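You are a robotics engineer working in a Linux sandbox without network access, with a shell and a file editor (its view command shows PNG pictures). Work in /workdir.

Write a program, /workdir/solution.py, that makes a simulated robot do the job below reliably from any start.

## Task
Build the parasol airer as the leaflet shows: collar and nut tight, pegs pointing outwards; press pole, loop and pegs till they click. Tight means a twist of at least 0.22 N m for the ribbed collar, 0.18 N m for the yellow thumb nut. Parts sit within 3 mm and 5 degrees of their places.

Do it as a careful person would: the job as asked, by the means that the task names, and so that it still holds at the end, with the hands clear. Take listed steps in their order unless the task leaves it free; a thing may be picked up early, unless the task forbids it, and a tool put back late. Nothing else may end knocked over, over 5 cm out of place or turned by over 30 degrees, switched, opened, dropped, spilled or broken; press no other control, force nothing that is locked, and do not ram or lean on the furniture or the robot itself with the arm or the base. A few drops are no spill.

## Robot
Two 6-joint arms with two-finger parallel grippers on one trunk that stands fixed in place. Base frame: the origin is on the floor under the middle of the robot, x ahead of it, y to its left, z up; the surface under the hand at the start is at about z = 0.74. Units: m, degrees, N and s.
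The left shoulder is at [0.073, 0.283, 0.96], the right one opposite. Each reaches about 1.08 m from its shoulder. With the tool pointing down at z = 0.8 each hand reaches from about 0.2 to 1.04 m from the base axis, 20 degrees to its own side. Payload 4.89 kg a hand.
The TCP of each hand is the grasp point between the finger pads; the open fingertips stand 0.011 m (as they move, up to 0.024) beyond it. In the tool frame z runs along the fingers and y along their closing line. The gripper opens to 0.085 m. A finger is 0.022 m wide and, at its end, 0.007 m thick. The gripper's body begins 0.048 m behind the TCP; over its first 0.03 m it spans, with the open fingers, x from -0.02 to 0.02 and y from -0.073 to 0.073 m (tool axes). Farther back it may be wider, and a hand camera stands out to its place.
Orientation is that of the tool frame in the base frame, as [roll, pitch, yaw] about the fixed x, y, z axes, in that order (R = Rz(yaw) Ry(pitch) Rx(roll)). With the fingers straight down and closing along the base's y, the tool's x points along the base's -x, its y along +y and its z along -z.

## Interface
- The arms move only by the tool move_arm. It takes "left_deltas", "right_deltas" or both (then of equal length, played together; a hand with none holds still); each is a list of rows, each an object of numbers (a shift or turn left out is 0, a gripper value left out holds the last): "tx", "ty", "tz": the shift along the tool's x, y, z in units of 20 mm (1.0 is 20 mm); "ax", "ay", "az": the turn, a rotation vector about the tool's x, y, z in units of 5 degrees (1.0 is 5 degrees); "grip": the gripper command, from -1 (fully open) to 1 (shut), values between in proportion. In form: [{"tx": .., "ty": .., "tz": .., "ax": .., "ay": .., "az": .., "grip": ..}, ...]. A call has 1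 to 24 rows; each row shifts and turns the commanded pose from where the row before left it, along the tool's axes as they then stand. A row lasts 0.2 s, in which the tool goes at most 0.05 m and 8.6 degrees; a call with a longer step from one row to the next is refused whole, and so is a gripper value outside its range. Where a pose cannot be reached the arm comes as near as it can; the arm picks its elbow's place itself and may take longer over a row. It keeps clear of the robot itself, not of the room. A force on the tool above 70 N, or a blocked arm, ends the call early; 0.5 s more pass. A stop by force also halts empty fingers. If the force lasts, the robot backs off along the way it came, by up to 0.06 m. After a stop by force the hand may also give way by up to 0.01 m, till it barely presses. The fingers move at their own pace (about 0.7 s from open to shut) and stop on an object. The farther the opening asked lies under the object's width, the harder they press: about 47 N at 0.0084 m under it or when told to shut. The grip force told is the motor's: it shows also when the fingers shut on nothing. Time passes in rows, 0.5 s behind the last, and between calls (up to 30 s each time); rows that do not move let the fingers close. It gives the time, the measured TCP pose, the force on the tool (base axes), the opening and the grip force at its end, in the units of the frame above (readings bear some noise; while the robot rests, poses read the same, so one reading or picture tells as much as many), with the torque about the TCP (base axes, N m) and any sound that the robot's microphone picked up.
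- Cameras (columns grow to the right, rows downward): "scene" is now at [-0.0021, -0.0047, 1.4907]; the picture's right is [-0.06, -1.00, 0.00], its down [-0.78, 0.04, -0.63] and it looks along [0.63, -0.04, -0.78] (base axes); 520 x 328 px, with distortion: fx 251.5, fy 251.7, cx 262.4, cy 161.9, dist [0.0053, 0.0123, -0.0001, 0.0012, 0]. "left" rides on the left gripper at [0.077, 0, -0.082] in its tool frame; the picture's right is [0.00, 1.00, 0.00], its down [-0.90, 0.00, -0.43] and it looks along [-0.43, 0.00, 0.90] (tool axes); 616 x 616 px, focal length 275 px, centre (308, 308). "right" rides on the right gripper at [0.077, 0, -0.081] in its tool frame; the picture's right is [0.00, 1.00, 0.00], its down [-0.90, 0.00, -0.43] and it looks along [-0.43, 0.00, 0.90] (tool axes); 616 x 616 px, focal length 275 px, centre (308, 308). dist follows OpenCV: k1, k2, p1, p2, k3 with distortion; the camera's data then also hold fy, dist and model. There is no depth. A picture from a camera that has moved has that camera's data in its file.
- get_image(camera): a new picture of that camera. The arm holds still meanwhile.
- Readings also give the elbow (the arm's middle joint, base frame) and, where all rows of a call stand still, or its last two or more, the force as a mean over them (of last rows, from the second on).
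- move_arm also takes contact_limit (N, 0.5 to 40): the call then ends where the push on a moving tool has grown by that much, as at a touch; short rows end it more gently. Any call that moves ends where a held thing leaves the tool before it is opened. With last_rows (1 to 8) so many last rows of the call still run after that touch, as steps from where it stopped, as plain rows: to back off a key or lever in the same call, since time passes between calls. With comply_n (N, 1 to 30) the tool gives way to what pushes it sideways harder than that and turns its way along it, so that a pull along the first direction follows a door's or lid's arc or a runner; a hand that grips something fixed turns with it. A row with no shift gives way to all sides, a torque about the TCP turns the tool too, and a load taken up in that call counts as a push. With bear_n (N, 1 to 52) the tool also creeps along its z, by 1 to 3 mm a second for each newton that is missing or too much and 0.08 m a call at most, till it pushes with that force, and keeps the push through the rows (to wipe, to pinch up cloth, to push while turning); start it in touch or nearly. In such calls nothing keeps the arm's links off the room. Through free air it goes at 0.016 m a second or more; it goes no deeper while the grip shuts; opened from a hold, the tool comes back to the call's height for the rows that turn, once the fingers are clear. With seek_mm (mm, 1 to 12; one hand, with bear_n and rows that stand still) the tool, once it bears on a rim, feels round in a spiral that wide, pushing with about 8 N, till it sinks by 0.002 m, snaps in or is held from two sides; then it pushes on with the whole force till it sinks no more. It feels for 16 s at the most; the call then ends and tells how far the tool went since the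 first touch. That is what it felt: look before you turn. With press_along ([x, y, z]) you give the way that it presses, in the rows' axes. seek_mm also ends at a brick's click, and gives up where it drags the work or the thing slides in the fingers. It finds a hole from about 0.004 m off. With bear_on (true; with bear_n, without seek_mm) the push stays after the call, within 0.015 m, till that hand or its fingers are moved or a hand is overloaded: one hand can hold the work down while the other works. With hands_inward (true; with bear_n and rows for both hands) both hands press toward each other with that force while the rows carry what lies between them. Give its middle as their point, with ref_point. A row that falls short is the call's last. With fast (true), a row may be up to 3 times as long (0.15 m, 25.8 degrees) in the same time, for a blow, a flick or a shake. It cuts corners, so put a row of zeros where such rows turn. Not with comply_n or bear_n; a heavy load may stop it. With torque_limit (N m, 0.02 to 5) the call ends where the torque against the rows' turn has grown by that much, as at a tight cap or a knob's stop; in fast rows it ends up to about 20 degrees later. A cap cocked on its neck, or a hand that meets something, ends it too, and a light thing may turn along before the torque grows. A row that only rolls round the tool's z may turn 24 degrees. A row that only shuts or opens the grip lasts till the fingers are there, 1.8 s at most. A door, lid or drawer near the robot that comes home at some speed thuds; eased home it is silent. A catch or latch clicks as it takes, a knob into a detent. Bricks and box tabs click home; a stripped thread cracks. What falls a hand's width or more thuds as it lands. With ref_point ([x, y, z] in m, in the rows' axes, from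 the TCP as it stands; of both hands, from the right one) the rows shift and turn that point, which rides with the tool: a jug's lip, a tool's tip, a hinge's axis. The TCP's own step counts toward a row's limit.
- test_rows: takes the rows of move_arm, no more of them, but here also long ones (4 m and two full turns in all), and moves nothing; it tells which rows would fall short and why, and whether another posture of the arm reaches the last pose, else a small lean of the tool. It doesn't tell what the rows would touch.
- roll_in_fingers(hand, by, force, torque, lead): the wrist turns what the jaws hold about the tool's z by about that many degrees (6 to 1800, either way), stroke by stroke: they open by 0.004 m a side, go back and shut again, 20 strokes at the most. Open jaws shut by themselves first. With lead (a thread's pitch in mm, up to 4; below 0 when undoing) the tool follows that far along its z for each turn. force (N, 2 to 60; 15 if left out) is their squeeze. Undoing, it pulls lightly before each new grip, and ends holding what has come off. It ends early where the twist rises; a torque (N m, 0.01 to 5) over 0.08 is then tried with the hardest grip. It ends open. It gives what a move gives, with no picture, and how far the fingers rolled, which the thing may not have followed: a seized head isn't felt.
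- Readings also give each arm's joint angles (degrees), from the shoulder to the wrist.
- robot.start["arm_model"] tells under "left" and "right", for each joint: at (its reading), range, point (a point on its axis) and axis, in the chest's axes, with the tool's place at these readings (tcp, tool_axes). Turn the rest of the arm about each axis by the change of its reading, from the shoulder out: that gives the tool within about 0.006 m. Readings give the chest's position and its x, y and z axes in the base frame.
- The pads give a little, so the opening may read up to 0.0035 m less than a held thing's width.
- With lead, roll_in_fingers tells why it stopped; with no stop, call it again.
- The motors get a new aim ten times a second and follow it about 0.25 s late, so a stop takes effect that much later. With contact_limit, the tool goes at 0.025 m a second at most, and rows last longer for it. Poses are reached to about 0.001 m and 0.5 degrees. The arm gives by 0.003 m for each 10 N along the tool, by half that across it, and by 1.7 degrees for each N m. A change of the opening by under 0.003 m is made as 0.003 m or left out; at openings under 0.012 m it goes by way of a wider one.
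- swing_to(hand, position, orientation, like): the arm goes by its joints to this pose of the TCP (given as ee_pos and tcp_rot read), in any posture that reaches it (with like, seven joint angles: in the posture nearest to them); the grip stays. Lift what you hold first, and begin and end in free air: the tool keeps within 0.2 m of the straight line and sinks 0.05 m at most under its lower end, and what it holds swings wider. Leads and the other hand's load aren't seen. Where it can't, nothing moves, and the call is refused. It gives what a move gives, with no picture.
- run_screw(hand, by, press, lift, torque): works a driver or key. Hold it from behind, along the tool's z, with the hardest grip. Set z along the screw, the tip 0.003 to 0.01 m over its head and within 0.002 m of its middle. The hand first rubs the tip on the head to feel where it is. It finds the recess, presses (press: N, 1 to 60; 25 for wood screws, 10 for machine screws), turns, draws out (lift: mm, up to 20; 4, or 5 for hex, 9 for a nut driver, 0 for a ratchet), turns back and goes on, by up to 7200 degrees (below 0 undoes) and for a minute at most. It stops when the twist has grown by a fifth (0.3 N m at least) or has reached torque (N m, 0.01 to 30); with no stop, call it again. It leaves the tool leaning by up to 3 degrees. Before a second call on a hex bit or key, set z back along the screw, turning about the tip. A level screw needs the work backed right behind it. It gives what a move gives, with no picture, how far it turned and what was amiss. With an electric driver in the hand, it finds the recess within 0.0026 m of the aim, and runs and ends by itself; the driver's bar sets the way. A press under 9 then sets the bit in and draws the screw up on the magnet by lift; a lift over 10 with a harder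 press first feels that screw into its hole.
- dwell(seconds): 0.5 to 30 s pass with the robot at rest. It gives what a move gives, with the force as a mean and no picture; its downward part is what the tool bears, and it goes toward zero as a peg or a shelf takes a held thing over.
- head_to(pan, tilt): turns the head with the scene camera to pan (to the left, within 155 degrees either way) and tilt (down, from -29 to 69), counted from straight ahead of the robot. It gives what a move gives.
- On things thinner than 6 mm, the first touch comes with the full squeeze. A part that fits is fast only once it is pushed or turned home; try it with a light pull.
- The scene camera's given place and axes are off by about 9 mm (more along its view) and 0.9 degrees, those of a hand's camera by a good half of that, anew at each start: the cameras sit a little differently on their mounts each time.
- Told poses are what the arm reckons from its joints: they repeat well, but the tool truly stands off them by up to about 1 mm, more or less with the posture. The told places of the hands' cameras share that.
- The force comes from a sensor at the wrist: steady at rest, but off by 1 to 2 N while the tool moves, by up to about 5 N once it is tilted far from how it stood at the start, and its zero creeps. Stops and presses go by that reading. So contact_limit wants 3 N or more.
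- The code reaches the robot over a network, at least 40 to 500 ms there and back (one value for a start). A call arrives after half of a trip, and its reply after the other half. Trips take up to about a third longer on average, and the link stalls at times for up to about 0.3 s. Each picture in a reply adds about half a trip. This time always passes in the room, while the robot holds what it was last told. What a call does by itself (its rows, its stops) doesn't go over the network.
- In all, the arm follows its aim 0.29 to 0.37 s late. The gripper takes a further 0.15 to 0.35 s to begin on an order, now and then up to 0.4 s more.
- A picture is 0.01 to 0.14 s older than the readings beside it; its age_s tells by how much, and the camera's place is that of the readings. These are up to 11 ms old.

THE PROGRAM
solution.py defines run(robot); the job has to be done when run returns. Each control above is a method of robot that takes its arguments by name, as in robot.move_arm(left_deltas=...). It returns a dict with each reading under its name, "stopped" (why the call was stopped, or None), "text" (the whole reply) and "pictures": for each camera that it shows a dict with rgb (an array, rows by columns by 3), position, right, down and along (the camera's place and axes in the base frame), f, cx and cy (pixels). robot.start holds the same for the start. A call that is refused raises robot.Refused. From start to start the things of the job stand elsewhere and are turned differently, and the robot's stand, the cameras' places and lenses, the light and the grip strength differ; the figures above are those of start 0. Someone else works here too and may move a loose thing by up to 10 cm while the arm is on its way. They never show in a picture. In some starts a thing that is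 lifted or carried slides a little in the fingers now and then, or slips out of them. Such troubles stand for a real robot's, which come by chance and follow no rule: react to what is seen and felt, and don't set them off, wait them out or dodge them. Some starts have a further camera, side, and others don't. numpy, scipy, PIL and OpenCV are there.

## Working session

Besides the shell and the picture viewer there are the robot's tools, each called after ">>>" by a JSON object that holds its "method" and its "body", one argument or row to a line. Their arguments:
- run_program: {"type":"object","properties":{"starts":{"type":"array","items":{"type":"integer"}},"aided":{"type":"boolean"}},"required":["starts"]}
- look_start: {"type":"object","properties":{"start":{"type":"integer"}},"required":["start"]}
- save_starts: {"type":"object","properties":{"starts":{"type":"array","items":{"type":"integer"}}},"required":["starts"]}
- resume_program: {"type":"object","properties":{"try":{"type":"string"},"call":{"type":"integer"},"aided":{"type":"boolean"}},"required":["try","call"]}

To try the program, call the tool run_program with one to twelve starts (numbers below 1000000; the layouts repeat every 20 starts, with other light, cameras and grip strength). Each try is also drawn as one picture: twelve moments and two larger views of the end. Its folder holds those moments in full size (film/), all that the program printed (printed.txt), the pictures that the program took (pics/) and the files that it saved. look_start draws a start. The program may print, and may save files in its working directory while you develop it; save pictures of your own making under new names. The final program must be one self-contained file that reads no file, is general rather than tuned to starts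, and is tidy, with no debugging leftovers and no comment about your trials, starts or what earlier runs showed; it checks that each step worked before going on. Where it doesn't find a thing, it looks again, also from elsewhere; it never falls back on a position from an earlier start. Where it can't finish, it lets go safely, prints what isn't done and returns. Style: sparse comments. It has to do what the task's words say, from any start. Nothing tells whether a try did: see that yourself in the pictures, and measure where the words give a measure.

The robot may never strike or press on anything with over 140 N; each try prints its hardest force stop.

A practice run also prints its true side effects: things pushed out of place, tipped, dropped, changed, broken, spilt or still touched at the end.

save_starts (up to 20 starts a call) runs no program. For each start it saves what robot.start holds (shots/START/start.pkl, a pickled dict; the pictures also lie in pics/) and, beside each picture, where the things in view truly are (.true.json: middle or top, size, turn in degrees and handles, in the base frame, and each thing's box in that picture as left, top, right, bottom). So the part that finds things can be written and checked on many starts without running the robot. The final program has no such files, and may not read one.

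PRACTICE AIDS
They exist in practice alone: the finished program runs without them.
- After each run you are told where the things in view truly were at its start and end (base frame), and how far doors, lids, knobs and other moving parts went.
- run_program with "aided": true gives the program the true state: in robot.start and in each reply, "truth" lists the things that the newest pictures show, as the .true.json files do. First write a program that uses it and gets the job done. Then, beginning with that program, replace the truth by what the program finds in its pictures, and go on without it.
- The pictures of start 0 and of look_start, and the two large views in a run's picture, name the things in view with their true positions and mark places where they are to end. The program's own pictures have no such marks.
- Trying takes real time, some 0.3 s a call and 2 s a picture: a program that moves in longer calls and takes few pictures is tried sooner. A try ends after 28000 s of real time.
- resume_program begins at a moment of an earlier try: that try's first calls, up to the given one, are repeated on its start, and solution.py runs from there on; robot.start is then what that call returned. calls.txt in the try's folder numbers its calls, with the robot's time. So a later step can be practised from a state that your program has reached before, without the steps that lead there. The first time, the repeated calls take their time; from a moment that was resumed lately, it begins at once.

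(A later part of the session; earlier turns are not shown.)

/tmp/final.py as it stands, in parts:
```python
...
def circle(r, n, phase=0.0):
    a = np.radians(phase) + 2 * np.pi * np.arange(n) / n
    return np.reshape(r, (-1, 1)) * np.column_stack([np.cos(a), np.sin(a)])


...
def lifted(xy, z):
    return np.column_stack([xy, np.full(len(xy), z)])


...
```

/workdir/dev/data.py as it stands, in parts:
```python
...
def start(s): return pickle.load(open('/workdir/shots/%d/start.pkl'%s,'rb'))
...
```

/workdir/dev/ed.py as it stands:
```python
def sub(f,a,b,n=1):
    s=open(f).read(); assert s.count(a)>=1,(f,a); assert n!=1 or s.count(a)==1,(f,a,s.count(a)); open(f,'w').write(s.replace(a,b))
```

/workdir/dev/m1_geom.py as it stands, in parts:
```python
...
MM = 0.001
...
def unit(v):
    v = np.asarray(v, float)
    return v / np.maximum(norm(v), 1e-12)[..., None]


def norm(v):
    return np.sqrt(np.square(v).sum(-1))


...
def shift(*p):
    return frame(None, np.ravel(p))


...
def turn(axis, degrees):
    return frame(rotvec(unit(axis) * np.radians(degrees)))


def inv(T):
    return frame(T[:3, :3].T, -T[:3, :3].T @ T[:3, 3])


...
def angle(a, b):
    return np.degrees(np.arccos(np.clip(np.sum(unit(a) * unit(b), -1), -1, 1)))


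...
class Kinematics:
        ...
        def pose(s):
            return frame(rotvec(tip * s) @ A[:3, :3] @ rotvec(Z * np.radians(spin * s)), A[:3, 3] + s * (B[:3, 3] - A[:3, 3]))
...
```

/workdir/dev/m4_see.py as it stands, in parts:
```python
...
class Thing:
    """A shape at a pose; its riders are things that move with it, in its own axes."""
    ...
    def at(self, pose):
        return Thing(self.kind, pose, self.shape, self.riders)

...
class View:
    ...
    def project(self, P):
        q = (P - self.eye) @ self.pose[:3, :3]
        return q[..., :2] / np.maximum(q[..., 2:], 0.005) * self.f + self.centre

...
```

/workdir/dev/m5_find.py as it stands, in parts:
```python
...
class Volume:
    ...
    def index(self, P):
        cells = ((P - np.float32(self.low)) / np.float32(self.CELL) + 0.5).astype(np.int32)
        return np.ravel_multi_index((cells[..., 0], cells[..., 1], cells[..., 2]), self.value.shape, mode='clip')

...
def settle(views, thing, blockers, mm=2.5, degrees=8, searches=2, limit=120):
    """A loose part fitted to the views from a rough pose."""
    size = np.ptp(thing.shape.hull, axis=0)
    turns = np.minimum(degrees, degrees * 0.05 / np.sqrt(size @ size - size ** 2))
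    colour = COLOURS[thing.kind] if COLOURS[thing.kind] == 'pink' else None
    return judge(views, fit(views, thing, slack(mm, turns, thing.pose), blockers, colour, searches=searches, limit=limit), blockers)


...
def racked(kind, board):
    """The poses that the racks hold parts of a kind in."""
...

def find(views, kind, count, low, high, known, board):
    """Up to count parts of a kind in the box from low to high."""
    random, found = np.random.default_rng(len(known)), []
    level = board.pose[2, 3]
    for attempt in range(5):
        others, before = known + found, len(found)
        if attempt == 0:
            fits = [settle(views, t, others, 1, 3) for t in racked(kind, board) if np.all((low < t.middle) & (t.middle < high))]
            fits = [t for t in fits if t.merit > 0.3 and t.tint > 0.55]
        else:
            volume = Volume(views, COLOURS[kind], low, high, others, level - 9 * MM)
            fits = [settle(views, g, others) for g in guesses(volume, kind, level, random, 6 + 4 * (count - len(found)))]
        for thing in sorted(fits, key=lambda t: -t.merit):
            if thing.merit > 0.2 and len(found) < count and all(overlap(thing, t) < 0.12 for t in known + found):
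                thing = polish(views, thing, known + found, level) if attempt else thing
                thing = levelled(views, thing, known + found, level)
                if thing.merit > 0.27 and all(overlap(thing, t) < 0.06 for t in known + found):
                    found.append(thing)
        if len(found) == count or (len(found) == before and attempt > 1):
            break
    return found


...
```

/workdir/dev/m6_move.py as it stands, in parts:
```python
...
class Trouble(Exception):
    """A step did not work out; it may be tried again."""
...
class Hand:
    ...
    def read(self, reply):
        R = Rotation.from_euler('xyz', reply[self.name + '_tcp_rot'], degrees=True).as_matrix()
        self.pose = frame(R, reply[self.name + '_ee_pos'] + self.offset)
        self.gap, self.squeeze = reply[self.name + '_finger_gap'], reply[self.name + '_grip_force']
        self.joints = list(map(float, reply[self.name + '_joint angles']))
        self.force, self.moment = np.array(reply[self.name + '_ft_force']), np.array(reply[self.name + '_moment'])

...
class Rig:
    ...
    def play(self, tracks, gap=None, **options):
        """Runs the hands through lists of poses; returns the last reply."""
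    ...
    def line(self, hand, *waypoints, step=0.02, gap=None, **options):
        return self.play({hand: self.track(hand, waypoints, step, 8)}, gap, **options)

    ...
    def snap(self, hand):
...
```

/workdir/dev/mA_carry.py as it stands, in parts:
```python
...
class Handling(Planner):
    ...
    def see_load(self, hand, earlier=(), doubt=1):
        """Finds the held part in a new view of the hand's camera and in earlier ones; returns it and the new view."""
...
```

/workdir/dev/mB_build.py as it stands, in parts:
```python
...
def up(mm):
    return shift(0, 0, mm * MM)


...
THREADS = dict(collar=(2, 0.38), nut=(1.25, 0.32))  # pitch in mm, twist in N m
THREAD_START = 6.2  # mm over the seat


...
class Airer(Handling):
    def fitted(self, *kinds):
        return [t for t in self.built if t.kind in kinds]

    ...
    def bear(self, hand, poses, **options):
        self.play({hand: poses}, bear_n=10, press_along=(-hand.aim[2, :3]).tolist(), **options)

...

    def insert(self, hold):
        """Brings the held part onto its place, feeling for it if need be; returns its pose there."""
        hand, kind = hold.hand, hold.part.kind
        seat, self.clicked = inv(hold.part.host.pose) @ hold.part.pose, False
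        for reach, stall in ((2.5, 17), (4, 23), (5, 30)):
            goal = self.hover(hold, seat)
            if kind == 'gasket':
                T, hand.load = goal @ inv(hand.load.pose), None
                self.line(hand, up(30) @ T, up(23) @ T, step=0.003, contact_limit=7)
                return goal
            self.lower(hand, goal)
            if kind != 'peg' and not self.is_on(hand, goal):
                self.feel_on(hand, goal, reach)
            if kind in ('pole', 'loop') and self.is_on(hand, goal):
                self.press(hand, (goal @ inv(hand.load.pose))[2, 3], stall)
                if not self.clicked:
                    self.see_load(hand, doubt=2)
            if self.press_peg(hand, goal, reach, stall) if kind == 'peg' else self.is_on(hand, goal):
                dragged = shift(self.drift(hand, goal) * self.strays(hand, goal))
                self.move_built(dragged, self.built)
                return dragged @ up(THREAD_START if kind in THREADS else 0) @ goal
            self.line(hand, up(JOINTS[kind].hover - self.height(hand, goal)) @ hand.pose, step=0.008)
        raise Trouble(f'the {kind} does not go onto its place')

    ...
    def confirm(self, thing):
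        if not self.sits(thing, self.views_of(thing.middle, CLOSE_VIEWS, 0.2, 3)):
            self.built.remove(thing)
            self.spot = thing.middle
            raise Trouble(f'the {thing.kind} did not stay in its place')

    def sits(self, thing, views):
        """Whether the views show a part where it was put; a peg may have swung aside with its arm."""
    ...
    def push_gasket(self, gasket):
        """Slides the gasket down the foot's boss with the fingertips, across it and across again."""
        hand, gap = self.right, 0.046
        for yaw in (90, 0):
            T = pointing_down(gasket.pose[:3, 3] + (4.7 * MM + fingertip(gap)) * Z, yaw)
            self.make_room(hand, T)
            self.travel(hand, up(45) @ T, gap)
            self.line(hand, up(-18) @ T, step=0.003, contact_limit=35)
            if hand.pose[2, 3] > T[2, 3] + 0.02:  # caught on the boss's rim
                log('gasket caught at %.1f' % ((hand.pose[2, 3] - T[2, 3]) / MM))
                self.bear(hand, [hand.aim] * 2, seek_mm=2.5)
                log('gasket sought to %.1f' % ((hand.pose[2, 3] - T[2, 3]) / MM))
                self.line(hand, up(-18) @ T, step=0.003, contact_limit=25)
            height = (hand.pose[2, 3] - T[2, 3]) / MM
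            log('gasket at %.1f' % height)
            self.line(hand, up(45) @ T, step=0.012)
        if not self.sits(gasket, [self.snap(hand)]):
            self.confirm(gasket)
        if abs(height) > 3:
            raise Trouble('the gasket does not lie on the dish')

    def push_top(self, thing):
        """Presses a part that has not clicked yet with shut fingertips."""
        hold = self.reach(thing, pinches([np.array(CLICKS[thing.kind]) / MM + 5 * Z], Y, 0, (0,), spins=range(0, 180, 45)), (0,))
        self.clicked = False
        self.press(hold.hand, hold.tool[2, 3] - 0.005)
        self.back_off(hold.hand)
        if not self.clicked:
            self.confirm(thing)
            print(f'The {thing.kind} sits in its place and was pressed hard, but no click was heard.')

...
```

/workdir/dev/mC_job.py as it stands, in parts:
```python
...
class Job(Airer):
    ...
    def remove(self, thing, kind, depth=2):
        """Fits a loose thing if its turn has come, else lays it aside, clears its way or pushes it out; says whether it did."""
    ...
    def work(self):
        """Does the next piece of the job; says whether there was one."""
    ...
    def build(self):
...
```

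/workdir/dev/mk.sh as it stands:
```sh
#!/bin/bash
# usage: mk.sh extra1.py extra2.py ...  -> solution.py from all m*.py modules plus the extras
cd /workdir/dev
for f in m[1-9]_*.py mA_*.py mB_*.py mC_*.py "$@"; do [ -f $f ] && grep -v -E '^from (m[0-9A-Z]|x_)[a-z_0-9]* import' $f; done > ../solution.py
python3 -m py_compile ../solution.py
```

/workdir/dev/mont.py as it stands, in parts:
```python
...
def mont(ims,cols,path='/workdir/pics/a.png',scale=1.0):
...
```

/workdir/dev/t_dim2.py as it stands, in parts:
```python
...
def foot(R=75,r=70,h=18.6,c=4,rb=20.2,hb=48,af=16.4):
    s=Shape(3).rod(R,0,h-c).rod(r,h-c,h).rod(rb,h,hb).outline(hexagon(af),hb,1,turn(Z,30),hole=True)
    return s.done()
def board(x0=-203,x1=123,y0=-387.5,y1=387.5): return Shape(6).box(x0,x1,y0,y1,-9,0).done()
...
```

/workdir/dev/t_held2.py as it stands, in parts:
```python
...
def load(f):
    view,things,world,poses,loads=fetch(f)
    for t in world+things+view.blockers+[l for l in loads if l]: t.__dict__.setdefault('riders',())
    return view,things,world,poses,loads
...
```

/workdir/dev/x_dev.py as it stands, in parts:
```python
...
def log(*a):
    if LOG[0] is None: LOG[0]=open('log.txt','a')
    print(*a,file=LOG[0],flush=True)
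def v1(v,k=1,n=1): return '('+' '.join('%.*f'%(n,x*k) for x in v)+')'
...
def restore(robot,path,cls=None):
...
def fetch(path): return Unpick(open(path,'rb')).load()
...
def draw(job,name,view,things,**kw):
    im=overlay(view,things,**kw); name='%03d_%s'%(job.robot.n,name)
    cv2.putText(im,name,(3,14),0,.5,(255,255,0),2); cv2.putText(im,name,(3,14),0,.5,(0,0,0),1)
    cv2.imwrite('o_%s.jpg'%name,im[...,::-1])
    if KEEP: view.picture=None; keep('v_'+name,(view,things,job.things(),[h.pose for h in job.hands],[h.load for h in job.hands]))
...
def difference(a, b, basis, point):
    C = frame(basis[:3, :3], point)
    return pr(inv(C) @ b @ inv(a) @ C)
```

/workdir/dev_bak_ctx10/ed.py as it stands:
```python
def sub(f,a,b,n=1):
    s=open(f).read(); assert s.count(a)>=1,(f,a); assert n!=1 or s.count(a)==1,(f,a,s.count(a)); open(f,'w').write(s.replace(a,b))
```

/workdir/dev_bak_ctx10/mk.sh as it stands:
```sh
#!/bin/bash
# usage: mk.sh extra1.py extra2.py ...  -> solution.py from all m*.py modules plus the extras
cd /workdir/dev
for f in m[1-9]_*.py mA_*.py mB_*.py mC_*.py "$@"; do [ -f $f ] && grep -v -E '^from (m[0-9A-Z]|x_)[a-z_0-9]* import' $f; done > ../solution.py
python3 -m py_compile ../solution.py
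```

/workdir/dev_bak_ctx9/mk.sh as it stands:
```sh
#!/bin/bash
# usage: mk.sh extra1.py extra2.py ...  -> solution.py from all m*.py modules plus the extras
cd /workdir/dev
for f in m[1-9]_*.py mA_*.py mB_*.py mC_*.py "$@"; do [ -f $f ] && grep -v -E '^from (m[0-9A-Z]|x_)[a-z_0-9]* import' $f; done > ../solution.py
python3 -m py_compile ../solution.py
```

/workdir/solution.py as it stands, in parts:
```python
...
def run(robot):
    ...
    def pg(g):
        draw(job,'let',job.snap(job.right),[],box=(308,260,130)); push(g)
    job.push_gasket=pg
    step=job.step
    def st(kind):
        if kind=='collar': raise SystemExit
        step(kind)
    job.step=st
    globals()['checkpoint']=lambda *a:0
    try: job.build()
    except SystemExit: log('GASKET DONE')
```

```bash
cd /workdir/dev; python3 - <<'E'
from ed import sub
sub('mB_build.py','''                T, hand.load = goal @ inv(hand.load.pose), None
                self.line(hand, up(30) @ T, up(23) @ T, step=0.003, contact_limit=7)
                return goal
''','''                return self.start_gasket(hand, goal)
''')
sub('mB_build.py','''    def insert(self, hold):
''','''    def start_gasket(self, hand, goal):
        """Circles the lightly held gasket down until the boss's top has taken it; returns its pose there."""
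        T, held = goal @ inv(hand.load.pose), hand.load
        self.line(hand, up(29) @ T, step=0.004)
        ring = lifted(circle(1.8 * MM, 8), 0)
        self.play({hand: [shift(ring[k % 8]) @ up(27.5 - k / 6) @ T for k in range(24)] + [up(22.5) @ T] * 2})
        hand.load = held.at(inv(hand.pose) @ up(GASKET_START) @ goal)
        seen, _ = self.see_load(hand, doubt=2)
        log('gasket start', difference(up(GASKET_START) @ goal, seen.pose, self.board.pose, goal[:3, 3] + 0.028 * Z))
        return goal

    def insert(self, hold):
''')
sub('mB_build.py','''THREAD_START = 6.2  # mm over the seat
''','''THREAD_START, GASKET_START = 6.2, 25.5  # mm over the seat
''')
sub('mB_build.py','''            if hand.pose[2, 3] > T[2, 3] + 0.02:  # caught on the boss's rim
                log('gasket caught at %.1f' % ((hand.pose[2, 3] - T[2, 3]) / MM))
                self.bear(hand, [hand.aim] * 2, seek_mm=2.5)
                log('gasket sought to %.1f' % ((hand.pose[2, 3] - T[2, 3]) / MM))
                self.line(hand, up(-18) @ T, step=0.003, contact_limit=25)
''','')
E
grep -n "def circle" -A4 m*.py; cat > e7.py <<'E'
@guarded
def run(robot):
    OFF=eval(open('/workdir/dev/off.txt').read())
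    for s in OFF:
        p='/workdir/runs/030_start%d/ck_035.pkl'%s
        job,n=fetch(p)
        if all(norm(h.pose[:3,3]-h.offset-robot.start[h.name+'_ee_pos'])<.0004 for h in job.hands): break
    job=restore(robot,p,Job); log(p,OFF[s])
    hover=job.hover
    job.hover=lambda hold,seat: shift(np.array([*OFF[s],0])*MM)@hover(hold,seat)
    job.work(); g=job.built[-1]; g.pose=shift(-np.array([*OFF[s],0])*MM)@g.pose
    v=job.snap(job.right); draw(job,'let',v,[],box=(*v.project(g.middle+.025*Z),70))
    job.work()
E
echo "{63:(2,0),60:(-2,0),65:(0,2),68:(0,-2)}" > off.txt; ./mk.sh x_dev.py e7.py
```

```text
m2_shape.py:6:def circle(r, n, phase=0.0):
m2_shape.py-7-    a = np.radians(phase) + 2 * np.pi * np.arange(n) / n
m2_shape.py-8-    return np.reshape(r, (-1, 1)) * np.column_stack([np.cos(a), np.sin(a)])
m2_shape.py-9-
m2_shape.py-10-
```

>>> {"method": "resume_program", "body": {
  "try": "030_start63",
  "call": 35
}}

```text
start 63: the program ran to its end; ended at 132 s after 29 calls; force stops 0; side effects: none; picture: runs/036_start63/film.png
truly, at the start (base frame, m): drip dish middle [0.67, -0.285, 0.758], turned -90.0 degrees; dish gasket middle [0.535, -0.335, 0.761], turned -90.0 degrees; slotted hub middle [0.475, -0.155, 0.76], turned -90.0 degrees; airer arm middle [0.675, 0.372, 0.77], turned 0.0 degrees; airer arm middle [0.675, 0.335, 0.77], turned 0.0 degrees; airer arm middle [0.568, 0.263, 0.755], turned 90.0 degrees; airer arm middle [0.675, 0.261, 0.77], turned 0.0 degrees; airer arm middle [0.675, 0.224, 0.77], turned 0.0 degrees; airer arm middle [0.675, 0.187, 0.77], turned 0.0 degrees; clamp disc middle [0.467, -0.24, 0.761], turned -90.0 degrees; ribbed collar middle [0.634, -0.152, 0.757], turned -34.0 degrees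; six-sided pole middle [0.47, 0.007, 0.769], turned 97.0 degrees; clip-on peg middle [0.515, 0.378, 0.756], turned -175.0 degrees; clip-on peg middle [0.445, 0.362, 0.756], turned 20.0 degrees; clip-on peg middle [0.527, 0.298, 0.795], turned -180.0 degrees; clip-on peg middle [0.482, 0.255, 0.756], turned -133.0 degrees
truly, at the end (base frame, m): drip dish middle [0.634, 0.011, 0.776], turned -97.0 degrees; dish gasket middle [0.636, 0.01, 0.772], turned -91.0 degrees; slotted hub middle [0.475, -0.155, 0.76], turned -90.0 degrees; airer arm middle [0.675, 0.372, 0.77], turned 0.0 degrees; airer arm middle [0.675, 0.335, 0.77], turned 0.0 degrees; airer arm middle [0.568, 0.263, 0.755], turned 90.0 degrees; airer arm middle [0.675, 0.261, 0.77], turned 0.0 degrees; airer arm middle [0.675, 0.224, 0.77], turned 0.0 degrees; airer arm middle [0.675, 0.187, 0.77], turned 0.0 degrees; clamp disc middle [0.467, -0.24, 0.761], turned -90.0 degrees; ribbed collar middle [0.634, -0.152, 0.757], turned -34.0 degrees; six-sided pole middle [0.47, 0.007, 0.769], turned 97.0 degrees; clip-on peg middle [0.515, 0.378, 0.756], turned -175.0 degrees; clip-on peg middle [0.445, 0.362, 0.756], turned 20.0 degrees; clip-on peg middle [0.527, 0.298, 0.795], turned -180.0 degrees; clip-on peg middle [0.482, 0.255, 0.756], turned -133.0 degrees
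```

>>> {"method": "resume_program", "body": {
  "try": "030_start60",
  "call": 35
}}

```text
start 60: the program ran to its end; ended at 148 s after 30 calls; force stops 0; side effects: none; picture: runs/037_start60/film.png
truly, at the start (base frame, m): drip dish middle [0.67, -0.335, 0.758], turned -90.0 degrees; dish gasket middle [0.535, -0.385, 0.761], turned -90.0 degrees; slotted hub middle [0.617, -0.216, 0.76], turned 10.0 degrees; airer arm middle [0.675, 0.322, 0.77], turned 0.0 degrees; airer arm middle [0.666, 0.29, 0.755], turned 88.0 degrees; airer arm middle [0.585, 0.235, 0.755], turned 93.0 degrees; airer arm middle [0.744, 0.22, 0.76], turned -1.0 degrees; airer arm middle [0.675, 0.174, 0.77], turned 0.0 degrees; airer arm middle [0.675, 0.137, 0.77], turned 0.0 degrees; clamp disc middle [0.467, -0.29, 0.761], turned -90.0 degrees; ribbed collar middle [0.54, -0.295, 0.757], turned -90.0 degrees; six-sided pole middle [0.47, -0.043, 0.769], turned 98.0 degrees; clip-on peg middle [0.465, 0.168, 0.756], turned 138.0 degrees; clip-on peg middle [0.472, 0.284, 0.756], turned -77.0 degrees; clip-on peg middle [0.453, 0.224, 0.756], turned 163.0 degrees; clip-on peg middle [0.527, 0.21, 0.795], turned -180.0 degrees
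truly, at the end (base frame, m): drip dish middle [0.634, -0.039, 0.776], turned -93.0 degrees; dish gasket middle [0.633, -0.039, 0.793], turned -89.0 degrees; slotted hub middle [0.617, -0.216, 0.76], turned 10.0 degrees; airer arm middle [0.675, 0.322, 0.77], turned 0.0 degrees; airer arm middle [0.666, 0.29, 0.755], turned 88.0 degrees; airer arm middle [0.585, 0.235, 0.755], turned 93.0 degrees; airer arm middle [0.744, 0.22, 0.76], turned -1.0 degrees; airer arm middle [0.675, 0.174, 0.77], turned 0.0 degrees; airer arm middle [0.675, 0.137, 0.77], turned 0.0 degrees; clamp disc middle [0.467, -0.29, 0.761], turned -90.0 degrees; ribbed collar middle [0.54, -0.295, 0.757], turned -90.0 degrees; six-sided pole middle [0.47, -0.043, 0.769], turned 97.0 degrees; clip-on peg middle [0.465, 0.168, 0.756], turned 138.0 degrees; clip-on peg middle [0.472, 0.284, 0.756], turned -77.0 degrees; clip-on peg middle [0.453, 0.224, 0.756], turned 163.0 degrees; clip-on peg middle [0.527, 0.21, 0.795], turned -180.0 degrees
EXC Trouble('the gasket does not lie on the dish')
```

```bash
cd /workdir; for r in runs/036* runs/037*; do grep -v "^#\|^plan\|^pre" $r/log.txt | cut -c1-140; done; cd dev; cat > two.py <<'E'
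import sys,glob; from mont import mont; from PIL import Image
F=[]
for r in sys.argv[1].split(','):
    d=glob.glob('/workdir/runs/%s*'%r)[0]; F+=sorted(sum([glob.glob(d+'/o_*%s*.jpg'%g) for g in sys.argv[3:]],[]))[-int(sys.argv[2]):]
mont([Image.open(f) for f in F],min(len(F),6),scale=.7)
E
python3 two.py 036,037 3 held let after
```

```text
/workdir/runs/030_start63/ck_035.pkl (2, 0)
held gasket (0.1 0.0 -0.2) (-0.0 -1.6 -0.0) 0.44 313
goal (0.8 -1.3 0.0) (-0.0 0.0 0.0) 0.55 117
held gasket (0.9 -0.2 4.3) (-0.2 4.7 -0.0) 0.55 132
gasket start (-1.2 -0.6 -4.3) (-1.0 4.6 -0.1)
gasket at 0.7
gasket at 0.7
after gasket (0.7 0.1 -0.1) (-0.0 0.1 -0.0) 0.64 109
/workdir/runs/030_start60/ck_035.pkl (-2, 0)
held gasket (0.6 -0.0 -0.2) (-0.0 -1.6 -0.0) 0.54 313
goal (0.7 -1.1 0.1) (-0.0 0.0 -0.0) 0.58 106
held gasket (0.2 1.4 4.2) (12.5 -17.0 0.3) 0.54 160
gasket start (0.1 0.9 -4.1) (-7.7 -19.6 -0.5)
gasket at 12.4
gasket at 26.7
after gasket (2.0 0.5 2.9) (-0.0 0.3 -0.0) 0.41 111
Traceback (most recent call last):
  File "solution.py", line 2558, in run
    try: f(robot)
         ~^^^^^^^
  File "solution.py", line 2580, in run
    job.work()
    ~~~~~~~~^^
  File "solution.py", line 2420, in work
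    self.send_home(thing)
    ~~~~~~~~~~~~~~^^^^^^^
  File "solution.py", line 2202, in send_home
    self.push_gasket(thing)
    ~~~~~~~~~~~~~~~~^^^^^^^
  File "solution.py", line 2223, in push_gasket
    raise Trouble('the gasket does not lie on the dish')
<run_path>.Trouble: the gasket does not lie on the dish
```

View /workdir/pics/a.png

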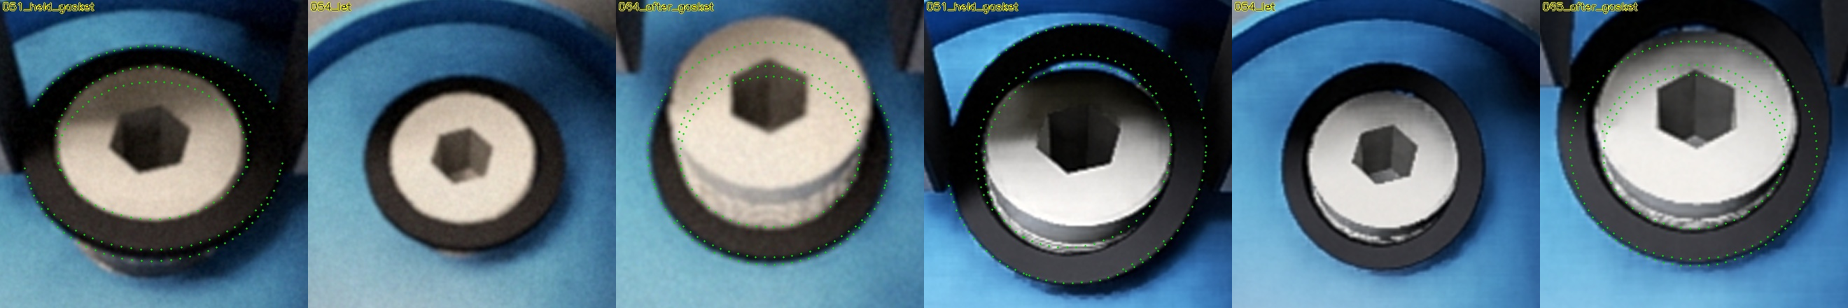

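```bash
cd /workdir/dev; python3 - <<'E'
from ed import sub
import re
s=open('mB_build.py').read()
a=s.index('    def start_gasket'); b=s.index('    def insert(')
s=s[:a]+'''    def start_gasket(self, hand, goal):
        """Sets the lightly held gasket on the boss; if it catches on the rim it tips, and is moved to its high side."""
        T, level = goal @ inv(hand.load.pose), hand.held()[0].pose[:3, 2]
        self.line(hand, up(30) @ T, up(23.5) @ T, step=0.003)
        lean = (self.see_load(hand, doubt=2)[0].pose[:3, 2] - level) * (1, 1, 0)
        log('gasket leans', v1(lean, 57.3))
        if norm(lean) > 0.065:
            T = shift(-1.3 * MM * unit(lean)) @ T
            self.line(hand, up(24) @ T, step=0.001)
        self.line(hand, up(20) @ T, step=0.002)
        if angle(self.see_load(hand, doubt=2)[0].pose[:3, 2], Z) > 11:
            self.line(hand, up(55) @ T, step=0.004)
            self.see_load(hand, doubt=2)
            raise Trouble('the gasket does not go onto its place')
        return goal

'''+s[b:]
a=s.index("            height = (hand.pose[2, 3] - T[2, 3]) / MM\n            log('gasket at"); b=s.index('    def push_top')
s=s[:a]+'''            height = (hand.pose[2, 3] - T[2, 3]) / MM
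            log('gasket at %.1f' % height)
            self.line(hand, up(45) @ T, step=0.012)
            if abs(height) > 3:
                self.built.remove(gasket)
                raise Trouble('the gasket does not lie on the dish')
        if not self.sits(gasket, [self.snap(hand)]):
            self.confirm(gasket)

'''+s[b:]
s=s.replace("THREAD_START, GASKET_START = 6.2, 25.5  # mm over the seat","THREAD_START = 6.2  # mm over the seat")
open('mB_build.py','w').write(s)
sub('m5_find.py','''def find(views, kind,''','''def on_boss(foot):
    """The poses that a gasket takes on and beside the foot's boss."""
    leans = [shift(out * MM, 0, z * MM) @ turn(Y, tilt) for out, z, tilt in ((1.5, 41.5, 20), (6, 41, 33), (12, 40.5, 45), (48, 26, -15))]
    poses = [shift(0, 0, z * MM) for z in (21.3, 42, 46.8)] + [turn(Z, spin) @ T for T in leans for spin in range(0, 360, 24)]
    return [Thing('gasket', foot.pose @ T) for T in poses]


def find(views, kind,''')
sub('m5_find.py','''            fits = [settle(views, t, others, 1, 3) for t in racked(kind, board) if np.all((low < t.middle) & (t.middle < high))]
''','''            likely = racked(kind, board) + [t for foot in known if (kind, foot.kind) == ('gasket', 'foot') for t in on_boss(foot)]
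            fits = [settle(views, t, others, 1, 3) for t in likely if np.all((low < t.middle) & (t.middle < high))]
''')
E
grep -n "gasket middle" /workdir/runs/030_start63/*.txt | head -2 | cut -c1-100; sed -n 1,118p m5_find.py | grep -n "def guesses" -A42 | cut -c1-190
```

```text
60:def guesses(volume, kind, level, random, count):
61-    """Poses in which the part fills the coloured cells and has none about it, best first."""
62-    shape = SHAPES[kind]
63-    seeds = np.argwhere(volume.value > 0.72) * volume.CELL + volume.low
64-    if len(seeds) < 8:
65-        return []
66-    skin = np.float32(shape.skin[random.choice(len(shape.skin), 110, replace=False)])
67-    P, N = skin[:, :3] - np.float32(shape.middle), skin[:, 3:]
68-    around = shape.distance(skin[:, :3] + 4.5 * MM * N) > 3 * MM
69-    both = np.vstack([P - np.float32(0.5 * MM) * N, (P + np.float32(4.5 * MM) * N)[around]])
70-
71-    def score(R, p):
72-        up = R[:, 2] @ N.T
73-        value = volume.at(both @ R.transpose(0, 2, 1) + p[:, None])
74-        on, off = value[:, :len(P)], np.maximum(value[:, len(P):], 0)
75-        w = np.clip(up, 0, 1) ** 2 + (0.35 if COLOURS[kind] in TINTS else 0.01)
76-        sides = (up[:, around] > -0.5) * (1.3 - np.abs(up[:, around]))
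77-        return (on * w).sum(1) / w.sum(1) - 0.6 * (off * sides).sum(1) / sides.sum(1) + 2 * np.minimum(on, 0).mean(1)
78-
79-    n = 16000
80-    rests, odds = resting(shape)
81-    rest = rests[random.choice(len(rests), n, p=odds)]
82-    R = Rotation.from_rotvec(np.outer(random.uniform(-np.pi, np.pi, n), Z)).as_matrix() @ rest[:, :3, :3]
83-    R[:n // 4] = Rotation.random(n // 4, random).as_matrix()
84-    p = seeds[random.integers(len(seeds), size=n)] - np.einsum('nij,nj->ni', R, P[random.integers(len(P), size=n)])
85-    p[n // 2:, 2] = level + apply(np.eye(4), rest[n // 2:, :3, :3] @ shape.middle + rest[n // 2:, :3, 3])[:, 2]
86-    R, p = np.float32(R), np.float32(p)
87-    best = np.concatenate([score(R[k:k + 2000], p[k:k + 2000]) for k in range(0, n, 2000)])
88-    for keep, step in ((2000, 4), (900, 3), (400, 2), (200, 1)):
89-        order = fairly(best, p)[:keep]
90-        R, p, best = R[order], p[order], best[order]
91-        for _ in range(14):
92-            some = random.random((keep, 6)) < 0.5
93-            change = random.standard_normal((keep, 6)) * some * step * MM
94-            spin = change[:, 3:] / np.maximum(np.sqrt(np.sum(P.var(0)) - P.var(0)), 8 * MM)
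95-            R2, p2 = np.float32(R @ Rotation.from_rotvec(spin).as_matrix()), np.float32(p + change[:, :3])
96-            new = score(R2, p2)
97-            better = new > best
98-            R[better], p[better], best[better] = R2[better], p2[better], new[better]
99-    found = []
100-    for k in fairly(best, p):
101-        thing = Thing(kind, frame(Rotation.from_matrix(R[k]).as_matrix(), p[k]) @ shift(-shape.middle))
102-        thing.fill = best[k]
```

```bash
cd /workdir/dev; cat > e7.py <<'E'
@guarded
def run(robot):
    OFF=eval(open('/workdir/dev/off.txt').read())
    for s,c in OFF:
        p='/workdir/runs/%s/ck_%03d.pkl'%(s,c)
        job,n=fetch(p)
        if all(norm(h.pose[:3,3]-h.offset-robot.start[h.name+'_ee_pos'])<.0004 for h in job.hands): break
    job=restore(robot,p,Job); d=np.array([*OFF[s,c],0])*MM; log(p,d)
    start=job.start_gasket
    once=[d]
    def sg(hand,goal):
        start(hand,shift(once.pop() if once else 0*d)@goal); return goal
    job.start_gasket=sg
    if c==59: job.fitted('gasket')[0].home=False
    work=job.work
    def w():
        if job.robot.n>c+170 or any(t.home for t in job.fitted('gasket')): log('END',[t.home for t in job.fitted('gasket')]); return False
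        return work()
    job.work=w
    job.search=lambda kinds:0
    job.build()
E
echo "{('030_start63',35):(0,0),('030_start60',35):(-1.6,0),('030_start65',35):(1.8,0),('030_start68',35):(0,1.7),('030_start63',50):(0,0),('030_start63',59):(0,0)}" > off.txt; ./mk.sh x_dev.py e7.py
```

```text
(no output)
```

>>> {"method": "resume_program", "body": {
  "try": "030_start60",
  "call": 35
}}

```text
start 60: the program ran to its end; ended at 76 s after 0 calls; force stops 0; side effects: none; picture: runs/038_start60/film.png
truly, at the start (base frame, m): drip dish middle [0.67, -0.335, 0.758], turned -90.0 degrees; dish gasket middle [0.535, -0.385, 0.761], turned -90.0 degrees; slotted hub middle [0.617, -0.216, 0.76], turned 10.0 degrees; airer arm middle [0.675, 0.322, 0.77], turned 0.0 degrees; airer arm middle [0.666, 0.29, 0.755], turned 88.0 degrees; airer arm middle [0.585, 0.235, 0.755], turned 93.0 degrees; airer arm middle [0.744, 0.22, 0.76], turned -1.0 degrees; airer arm middle [0.675, 0.174, 0.77], turned 0.0 degrees; airer arm middle [0.675, 0.137, 0.77], turned 0.0 degrees; clamp disc middle [0.467, -0.29, 0.761], turned -90.0 degrees; ribbed collar middle [0.54, -0.295, 0.757], turned -90.0 degrees; six-sided pole middle [0.47, -0.043, 0.769], turned 98.0 degrees; clip-on peg middle [0.465, 0.168, 0.756], turned 138.0 degrees; clip-on peg middle [0.472, 0.284, 0.756], turned -77.0 degrees; clip-on peg middle [0.453, 0.224, 0.756], turned 163.0 degrees; clip-on peg middle [0.527, 0.21, 0.795], turned -180.0 degrees
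truly, at the end (base frame, m): drip dish middle [0.634, -0.039, 0.776], turned -93.0 degrees; slotted hub middle [0.617, -0.216, 0.76], turned 10.0 degrees; airer arm middle [0.675, 0.322, 0.77], turned 0.0 degrees; airer arm middle [0.666, 0.29, 0.755], turned 88.0 degrees; airer arm middle [0.585, 0.235, 0.755], turned 93.0 degrees; airer arm middle [0.744, 0.22, 0.76], turned -1.0 degrees; airer arm middle [0.675, 0.174, 0.77], turned 0.0 degrees; airer arm middle [0.675, 0.137, 0.77], turned 0.0 degrees; clamp disc middle [0.467, -0.29, 0.761], turned -90.0 degrees; ribbed collar middle [0.54, -0.295, 0.757], turned -90.0 degrees; six-sided pole middle [0.47, -0.043, 0.769], turned 97.0 degrees; clip-on peg middle [0.465, 0.168, 0.756], turned 138.0 degrees; clip-on peg middle [0.472, 0.284, 0.756], turned -77.0 degrees; clip-on peg middle [0.453, 0.224, 0.756], turned 163.0 degrees; clip-on peg middle [0.527, 0.21, 0.795], turned -180.0 degrees; clip-on peg middle [0.527, 0.172, 0.795], turned -180.0 degrees
Hitch: Can't get local object 'run.<locals>.sg'
Hitch: Can't get local object 'run.<locals>.sg'
Hitch: Can't get local object 'run.<locals>.sg'
Hitch: Can't get local object 'run.<locals>.sg'
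Hitch: Can't get local object 'run.<locals>.sg'
Hitch: Can't get local object 'run.<locals>.sg'
Hitch: Can't get local object 'run.<locals>.sg'
Hitch: Can't get local object 'run.<locals>.sg'
Hitch: Can't get local object 'run.<locals>.sg'
Hitch: Can't get local object 'run.<locals>.sg'
Hitch: Can't get local object 'run.<locals>.sg'
Hitch: Can't get local object 'run.<locals>.sg'
```

>>> {"method": "resume_program", "body": {
  "try": "030_start63",
  "call": 50
}}

```text
start 63: the program ran to its end; ended at 101 s after 0 calls; force stops 0; side effects: none; picture: runs/039_start63/film.png
truly, at the start (base frame, m): drip dish middle [0.67, -0.285, 0.758], turned -90.0 degrees; dish gasket middle [0.535, -0.335, 0.761], turned -90.0 degrees; slotted hub middle [0.475, -0.155, 0.76], turned -90.0 degrees; airer arm middle [0.675, 0.372, 0.77], turned 0.0 degrees; airer arm middle [0.675, 0.335, 0.77], turned 0.0 degrees; airer arm middle [0.568, 0.263, 0.755], turned 90.0 degrees; airer arm middle [0.675, 0.261, 0.77], turned 0.0 degrees; airer arm middle [0.675, 0.224, 0.77], turned 0.0 degrees; airer arm middle [0.675, 0.187, 0.77], turned 0.0 degrees; clamp disc middle [0.467, -0.24, 0.761], turned -90.0 degrees; ribbed collar middle [0.634, -0.152, 0.757], turned -34.0 degrees; six-sided pole middle [0.47, 0.007, 0.769], turned 97.0 degrees; clip-on peg middle [0.515, 0.378, 0.756], turned -175.0 degrees; clip-on peg middle [0.445, 0.362, 0.756], turned 20.0 degrees; clip-on peg middle [0.527, 0.298, 0.795], turned -180.0 degrees; clip-on peg middle [0.482, 0.255, 0.756], turned -133.0 degrees
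truly, at the end (base frame, m): drip dish middle [0.634, 0.011, 0.776], turned -97.0 degrees; dish gasket middle [0.636, 0.004, 0.792], turned -93.0 degrees; slotted hub middle [0.475, -0.155, 0.76], turned -90.0 degrees; airer arm middle [0.675, 0.372, 0.77], turned 0.0 degrees; airer arm middle [0.675, 0.335, 0.77], turned 0.0 degrees; airer arm middle [0.568, 0.263, 0.755], turned 90.0 degrees; airer arm middle [0.675, 0.261, 0.77], turned 0.0 degrees; airer arm middle [0.675, 0.224, 0.77], turned 0.0 degrees; airer arm middle [0.675, 0.187, 0.77], turned 0.0 degrees; clamp disc middle [0.467, -0.24, 0.761], turned -90.0 degrees; ribbed collar middle [0.634, -0.152, 0.757], turned -34.0 degrees; six-sided pole middle [0.47, 0.007, 0.769], turned 97.0 degrees; clip-on peg middle [0.515, 0.378, 0.756], turned -175.0 degrees; clip-on peg middle [0.445, 0.362, 0.756], turned 20.0 degrees; clip-on peg middle [0.527, 0.298, 0.795], turned -180.0 degrees; clip-on peg middle [0.482, 0.255, 0.756], turned -133.0 degrees
Hitch: Can't get local object 'run.<locals>.sg'
Hitch: Can't get local object 'run.<locals>.sg'
Hitch: Can't get local object 'run.<locals>.sg'
Hitch: Can't get local object 'run.<locals>.sg'
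Hitch: Can't get local object 'run.<locals>.sg'
Hitch: Can't get local object 'run.<locals>.sg'
Hitch: Can't get local object 'run.<locals>.sg'
Hitch: Can't get local object 'run.<locals>.sg'
Hitch: Can't get local object 'run.<locals>.sg'
Hitch: Can't get local object 'run.<locals>.sg'
Hitch: Can't get local object 'run.<locals>.sg'
Hitch: Can't get local object 'run.<locals>.sg'
```

```bash
cd /workdir; for r in runs/038* runs/039*; do grep -v "^#\|^again\|^==\|^airer" $r/log.txt | cut -c1-150; done
```

```text
/workdir/runs/030_start60/ck_035.pkl [-0.  0.  0.]
TROUBLE AttributeError("Can't get local object 'run.<locals>.sg'") Traceback (most recent call last):
  File "solution.py", line 2458, in build
    checkpoint(self, '%03d' % self.robot.n)
    ~~~~~~~~~~^^^^^^^^^^^^^^^^^^^^^^^^^^^^^
  File "solution.py", line 2529, in checkpoint
    with open('ck_%s.pkl'%name,'wb') as f: Pick(f).dump((job,job.robot.n))
                                           ~~~~~~~~~~~~^^^^^^^^^^^^^^^^^^^
AttributeError: Can't get local object 'run.<locals>.sg'

TROUBLE AttributeError("Can't get local object 'run.<locals>.sg'") Traceback (most recent call last):
  File "solution.py", line 2458, in build
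    checkpoint(self, '%03d' % self.robot.n)
    ~~~~~~~~~~^^^^^^^^^^^^^^^^^^^^^^^^^^^^^
  File "solution.py", line 2529, in checkpoint
    with open('ck_%s.pkl'%name,'wb') as f: Pick(f).dump((job,job.robot.n))
                                           ~~~~~~~~~~~~^^^^^^^^^^^^^^^^^^^
AttributeError: Can't get local object 'run.<locals>.sg'

TROUBLE AttributeError("Can't get local object 'run.<locals>.sg'") Traceback (most recent call last):
  File "solution.py", line 2458, in build
    checkpoint(self, '%03d' % self.robot.n)
    ~~~~~~~~~~^^^^^^^^^^^^^^^^^^^^^^^^^^^^^
  File "solution.py", line 2529, in checkpoint
    with open('ck_%s.pkl'%name,'wb') as f: Pick(f).dump((job,job.robot.n))
                                           ~~~~~~~~~~~~^^^^^^^^^^^^^^^^^^^
AttributeError: Can't get local object 'run.<locals>.sg'

TROUBLE AttributeError("Can't get local object 'run.<locals>.sg'") Traceback (most recent call last):
  File "solution.py", line 2458, in build
    checkpoint(self, '%03d' % self.robot.n)
    ~~~~~~~~~~^^^^^^^^^^^^^^^^^^^^^^^^^^^^^
  File "solution.py", line 2529, in checkpoint
    with open('ck_%s.pkl'%name,'wb') as f: Pick(f).dump((job,job.robot.n))
                                           ~~~~~~~~~~~~^^^^^^^^^^^^^^^^^^^
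AttributeError: Can't get local object 'run.<locals>.sg'

TROUBLE AttributeError("Can't get local object 'run.<locals>.sg'") Traceback (most recent call last):
  File "solution.py", line 2458, in build
    checkpoint(self, '%03d' % self.robot.n)
    ~~~~~~~~~~^^^^^^^^^^^^^^^^^^^^^^^^^^^^^
  File "solution.py", line 2529, in checkpoint
    with open('ck_%s.pkl'%name,'wb') as f: Pick(f).dump((job,job.robot.n))
                                           ~~~~~~~~~~~~^^^^^^^^^^^^^^^^^^^
AttributeError: Can't get local object 'run.<locals>.sg'

TROUBLE AttributeError("Can't get local object 'run.<locals>.sg'") Traceback (most recent call last):
  File "solution.py", line 2458, in build
    checkpoint(self, '%03d' % self.robot.n)
    ~~~~~~~~~~^^^^^^^^^^^^^^^^^^^^^^^^^^^^^
  File "solution.py", line 2529, in checkpoint
    with open('ck_%s.pkl'%name,'wb') as f: Pick(f).dump((job,job.robot.n))
                                           ~~~~~~~~~~~~^^^^^^^^^^^^^^^^^^^
AttributeError: Can't get local object 'run.<locals>.sg'

TROUBLE AttributeError("Can't get local object 'run.<locals>.sg'") Traceback (most recent call last):
  File "solution.py", line 2458, in build
    checkpoint(self, '%03d' % self.robot.n)
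    ~~~~~~~~~~^^^^^^^^^^^^^^^^^^^^^^^^^^^^^
  File "solution.py", line 2529, in checkpoint
    with open('ck_%s.pkl'%name,'wb') as f: Pick(f).dump((job,job.robot.n))
                                           ~~~~~~~~~~~~^^^^^^^^^^^^^^^^^^^
AttributeError: Can't get local object 'run.<locals>.sg'

TROUBLE AttributeError("Can't get local object 'run.<locals>.sg'") Traceback (most recent call last):
  File "solution.py", line 2458, in build
    checkpoint(self, '%03d' % self.robot.n)
    ~~~~~~~~~~^^^^^^^^^^^^^^^^^^^^^^^^^^^^^
  File "solution.py", line 2529, in checkpoint
    with open('ck_%s.pkl'%name,'wb') as f: Pick(f).dump((job,job.robot.n))
                                           ~~~~~~~~~~~~^^^^^^^^^^^^^^^^^^^
AttributeError: Can't get local object 'run.<locals>.sg'

TROUBLE AttributeError("Can't get local object 'run.<locals>.sg'") Traceback (most recent call last):
  File "solution.py", line 2458, in build
    checkpoint(self, '%03d' % self.robot.n)
    ~~~~~~~~~~^^^^^^^^^^^^^^^^^^^^^^^^^^^^^
  File "solution.py", line 2529, in checkpoint
    with open('ck_%s.pkl'%name,'wb') as f: Pick(f).dump((job,job.robot.n))
                                           ~~~~~~~~~~~~^^^^^^^^^^^^^^^^^^^
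AttributeError: Can't get local object 'run.<locals>.sg'

TROUBLE AttributeError("Can't get local object 'run.<locals>.sg'") Traceback (most recent call last):
  File "solution.py", line 2458, in build
    checkpoint(self, '%03d' % self.robot.n)
    ~~~~~~~~~~^^^^^^^^^^^^^^^^^^^^^^^^^^^^^
  File "solution.py", line 2529, in checkpoint
    with open('ck_%s.pkl'%name,'wb') as f: Pick(f).dump((job,job.robot.n))
                                           ~~~~~~~~~~~~^^^^^^^^^^^^^^^^^^^
AttributeError: Can't get local object 'run.<locals>.sg'

TROUBLE AttributeError("Can't get local object 'run.<locals>.sg'") Traceback (most recent call last):
  File "solution.py", line 2458, in build
    checkpoint(self, '%03d' % self.robot.n)
    ~~~~~~~~~~^^^^^^^^^^^^^^^^^^^^^^^^^^^^^
  File "solution.py", line 2529, in checkpoint
    with open('ck_%s.pkl'%name,'wb') as f: Pick(f).dump((job,job.robot.n))
                                           ~~~~~~~~~~~~^^^^^^^^^^^^^^^^^^^
AttributeError: Can't get local object 'run.<locals>.sg'

TROUBLE AttributeError("Can't get local object 'run.<locals>.sg'") Traceback (most recent call last):
  File "solution.py", line 2458, in build
    checkpoint(self, '%03d' % self.robot.n)
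    ~~~~~~~~~~^^^^^^^^^^^^^^^^^^^^^^^^^^^^^
  File "solution.py", line 2529, in checkpoint
    with open('ck_%s.pkl'%name,'wb') as f: Pick(f).dump((job,job.robot.n))
                                           ~~~~~~~~~~~~^^^^^^^^^^^^^^^^^^^
AttributeError: Can't get local object 'run.<locals>.sg'

/workdir/runs/030_start63/ck_050.pkl [0. 0. 0.]
TROUBLE AttributeError("Can't get local object 'run.<locals>.sg'") Traceback (most recent call last):
  File "solution.py", line 2458, in build
    checkpoint(self, '%03d' % self.robot.n)
    ~~~~~~~~~~^^^^^^^^^^^^^^^^^^^^^^^^^^^^^
  File "solution.py", line 2529, in checkpoint
    with open('ck_%s.pkl'%name,'wb') as f: Pick(f).dump((job,job.robot.n))
                                           ~~~~~~~~~~~~^^^^^^^^^^^^^^^^^^^
AttributeError: Can't get local object 'run.<locals>.sg'

TROUBLE AttributeError("Can't get local object 'run.<locals>.sg'") Traceback (most recent call last):
  File "solution.py", line 2458, in build
    checkpoint(self, '%03d' % self.robot.n)
    ~~~~~~~~~~^^^^^^^^^^^^^^^^^^^^^^^^^^^^^
  File "solution.py", line 2529, in checkpoint
    with open('ck_%s.pkl'%name,'wb') as f: Pick(f).dump((job,job.robot.n))
                                           ~~~~~~~~~~~~^^^^^^^^^^^^^^^^^^^
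AttributeError: Can't get local object 'run.<locals>.sg'

TROUBLE AttributeError("Can't get local object 'run.<locals>.sg'") Traceback (most recent call last):
  File "solution.py", line 2458, in build
    checkpoint(self, '%03d' % self.robot.n)
    ~~~~~~~~~~^^^^^^^^^^^^^^^^^^^^^^^^^^^^^
  File "solution.py", line 2529, in checkpoint
    with open('ck_%s.pkl'%name,'wb') as f: Pick(f).dump((job,job.robot.n))
                                           ~~~~~~~~~~~~^^^^^^^^^^^^^^^^^^^
AttributeError: Can't get local object 'run.<locals>.sg'

TROUBLE AttributeError("Can't get local object 'run.<locals>.sg'") Traceback (most recent call last):
  File "solution.py", line 2458, in build
    checkpoint(self, '%03d' % self.robot.n)
    ~~~~~~~~~~^^^^^^^^^^^^^^^^^^^^^^^^^^^^^
  File "solution.py", line 2529, in checkpoint
    with open('ck_%s.pkl'%name,'wb') as f: Pick(f).dump((job,job.robot.n))
                                           ~~~~~~~~~~~~^^^^^^^^^^^^^^^^^^^
AttributeError: Can't get local object 'run.<locals>.sg'

TROUBLE AttributeError("Can't get local object 'run.<locals>.sg'") Traceback (most recent call last):
  File "solution.py", line 2458, in build
    checkpoint(self, '%03d' % self.robot.n)
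    ~~~~~~~~~~^^^^^^^^^^^^^^^^^^^^^^^^^^^^^
  File "solution.py", line 2529, in checkpoint
    with open('ck_%s.pkl'%name,'wb') as f: Pick(f).dump((job,job.robot.n))
                                           ~~~~~~~~~~~~^^^^^^^^^^^^^^^^^^^
AttributeError: Can't get local object 'run.<locals>.sg'

TROUBLE AttributeError("Can't get local object 'run.<locals>.sg'") Traceback (most recent call last):
  File "solution.py", line 2458, in build
    checkpoint(self, '%03d' % self.robot.n)
    ~~~~~~~~~~^^^^^^^^^^^^^^^^^^^^^^^^^^^^^
  File "solution.py", line 2529, in checkpoint
    with open('ck_%s.pkl'%name,'wb') as f: Pick(f).dump((job,job.robot.n))
                                           ~~~~~~~~~~~~^^^^^^^^^^^^^^^^^^^
AttributeError: Can't get local object 'run.<locals>.sg'

TROUBLE AttributeError("Can't get local object 'run.<locals>.sg'") Traceback (most recent call last):
  File "solution.py", line 2458, in build
    checkpoint(self, '%03d' % self.robot.n)
    ~~~~~~~~~~^^^^^^^^^^^^^^^^^^^^^^^^^^^^^
  File "solution.py", line 2529, in checkpoint
    with open('ck_%s.pkl'%name,'wb') as f: Pick(f).dump((job,job.robot.n))
                                           ~~~~~~~~~~~~^^^^^^^^^^^^^^^^^^^
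AttributeError: Can't get local object 'run.<locals>.sg'

TROUBLE AttributeError("Can't get local object 'run.<locals>.sg'") Traceback (most recent call last):
  File "solution.py", line 2458, in build
    checkpoint(self, '%03d' % self.robot.n)
    ~~~~~~~~~~^^^^^^^^^^^^^^^^^^^^^^^^^^^^^
  File "solution.py", line 2529, in checkpoint
    with open('ck_%s.pkl'%name,'wb') as f: Pick(f).dump((job,job.robot.n))
                                           ~~~~~~~~~~~~^^^^^^^^^^^^^^^^^^^
AttributeError: Can't get local object 'run.<locals>.sg'

TROUBLE AttributeError("Can't get local object 'run.<locals>.sg'") Traceback (most recent call last):
  File "solution.py", line 2458, in build
    checkpoint(self, '%03d' % self.robot.n)
    ~~~~~~~~~~^^^^^^^^^^^^^^^^^^^^^^^^^^^^^
  File "solution.py", line 2529, in checkpoint
    with open('ck_%s.pkl'%name,'wb') as f: Pick(f).dump((job,job.robot.n))
                                           ~~~~~~~~~~~~^^^^^^^^^^^^^^^^^^^
AttributeError: Can't get local object 'run.<locals>.sg'

TROUBLE AttributeError("Can't get local object 'run.<locals>.sg'") Traceback (most recent call last):
  File "solution.py", line 2458, in build
    checkpoint(self, '%03d' % self.robot.n)
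    ~~~~~~~~~~^^^^^^^^^^^^^^^^^^^^^^^^^^^^^
  File "solution.py", line 2529, in checkpoint
    with open('ck_%s.pkl'%name,'wb') as f: Pick(f).dump((job,job.robot.n))
                                           ~~~~~~~~~~~~^^^^^^^^^^^^^^^^^^^
AttributeError: Can't get local object 'run.<locals>.sg'

TROUBLE AttributeError("Can't get local object 'run.<locals>.sg'") Traceback (most recent call last):
  File "solution.py", line 2458, in build
    checkpoint(self, '%03d' % self.robot.n)
    ~~~~~~~~~~^^^^^^^^^^^^^^^^^^^^^^^^^^^^^
  File "solution.py", line 2529, in checkpoint
    with open('ck_%s.pkl'%name,'wb') as f: Pick(f).dump((job,job.robot.n))
                                           ~~~~~~~~~~~~^^^^^^^^^^^^^^^^^^^
AttributeError: Can't get local object 'run.<locals>.sg'

TROUBLE AttributeError("Can't get local object 'run.<locals>.sg'") Traceback (most recent call last):
  File "solution.py", line 2458, in build
    checkpoint(self, '%03d' % self.robot.n)
    ~~~~~~~~~~^^^^^^^^^^^^^^^^^^^^^^^^^^^^^
  File "solution.py", line 2529, in checkpoint
    with open('ck_%s.pkl'%name,'wb') as f: Pick(f).dump((job,job.robot.n))
                                           ~~~~~~~~~~~~^^^^^^^^^^^^^^^^^^^
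AttributeError: Can't get local object 'run.<locals>.sg'
```

```bash
cd /workdir/dev; python3 - <<'E'
s=open('mB_build.py').read()
a=s.index('    def start_gasket'); b=s.index('    def insert(')
s=s[:a]+'''    def start_gasket(self, hand, goal):
        """Sets the lightly held gasket on the boss; if it catches on the rim it tips, and is moved to its high side."""
        T, before = goal @ inv(hand.load.pose), hand.held()[0].pose[:3, 2]
        self.line(hand, up(30) @ T, step=0.004)
        for height in (23.5, 21.5, 19.5):
            self.line(hand, up(height) @ T, step=0.002)
            axis = self.see_load(hand, doubt=2)[0].pose[:3, 2]
            lean = (axis - before) * (1, 1, 0)
            log('gasket leans', v1(lean, 57.3))
            if angle(axis, Z) > 14:
                self.line(hand, up(55) @ T, step=0.004)
                self.see_load(hand, doubt=2)
                raise Trouble('the gasket does not go onto its place')
            if norm(lean) > 0.06:
                T, before = shift(-1.2 * MM * unit(lean)) @ T, axis
                self.line(hand, up(height) @ T, step=0.001)
        return goal

'''+s[b:]
open('mB_build.py','w').write(s)
s=open('e7.py').read().replace("    job.build()","    globals()['checkpoint']=lambda *a:0\n    job.build()")
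open('e7.py','w').write(s)
E
./mk.sh x_dev.py e7.py; cat > lg3.sh <<'E'
#!/bin/bash
for r in "$@"; do for d in /workdir/runs/$r*; do echo "-- $(basename $d)"; grep -v "^#\|^again\|^==\|^airer\|^  \|^$" $d/log.txt | cut -c1-130 | head -${N:-30}; done; done
E
chmod +x lg3.sh
```

```text
(no output)
```

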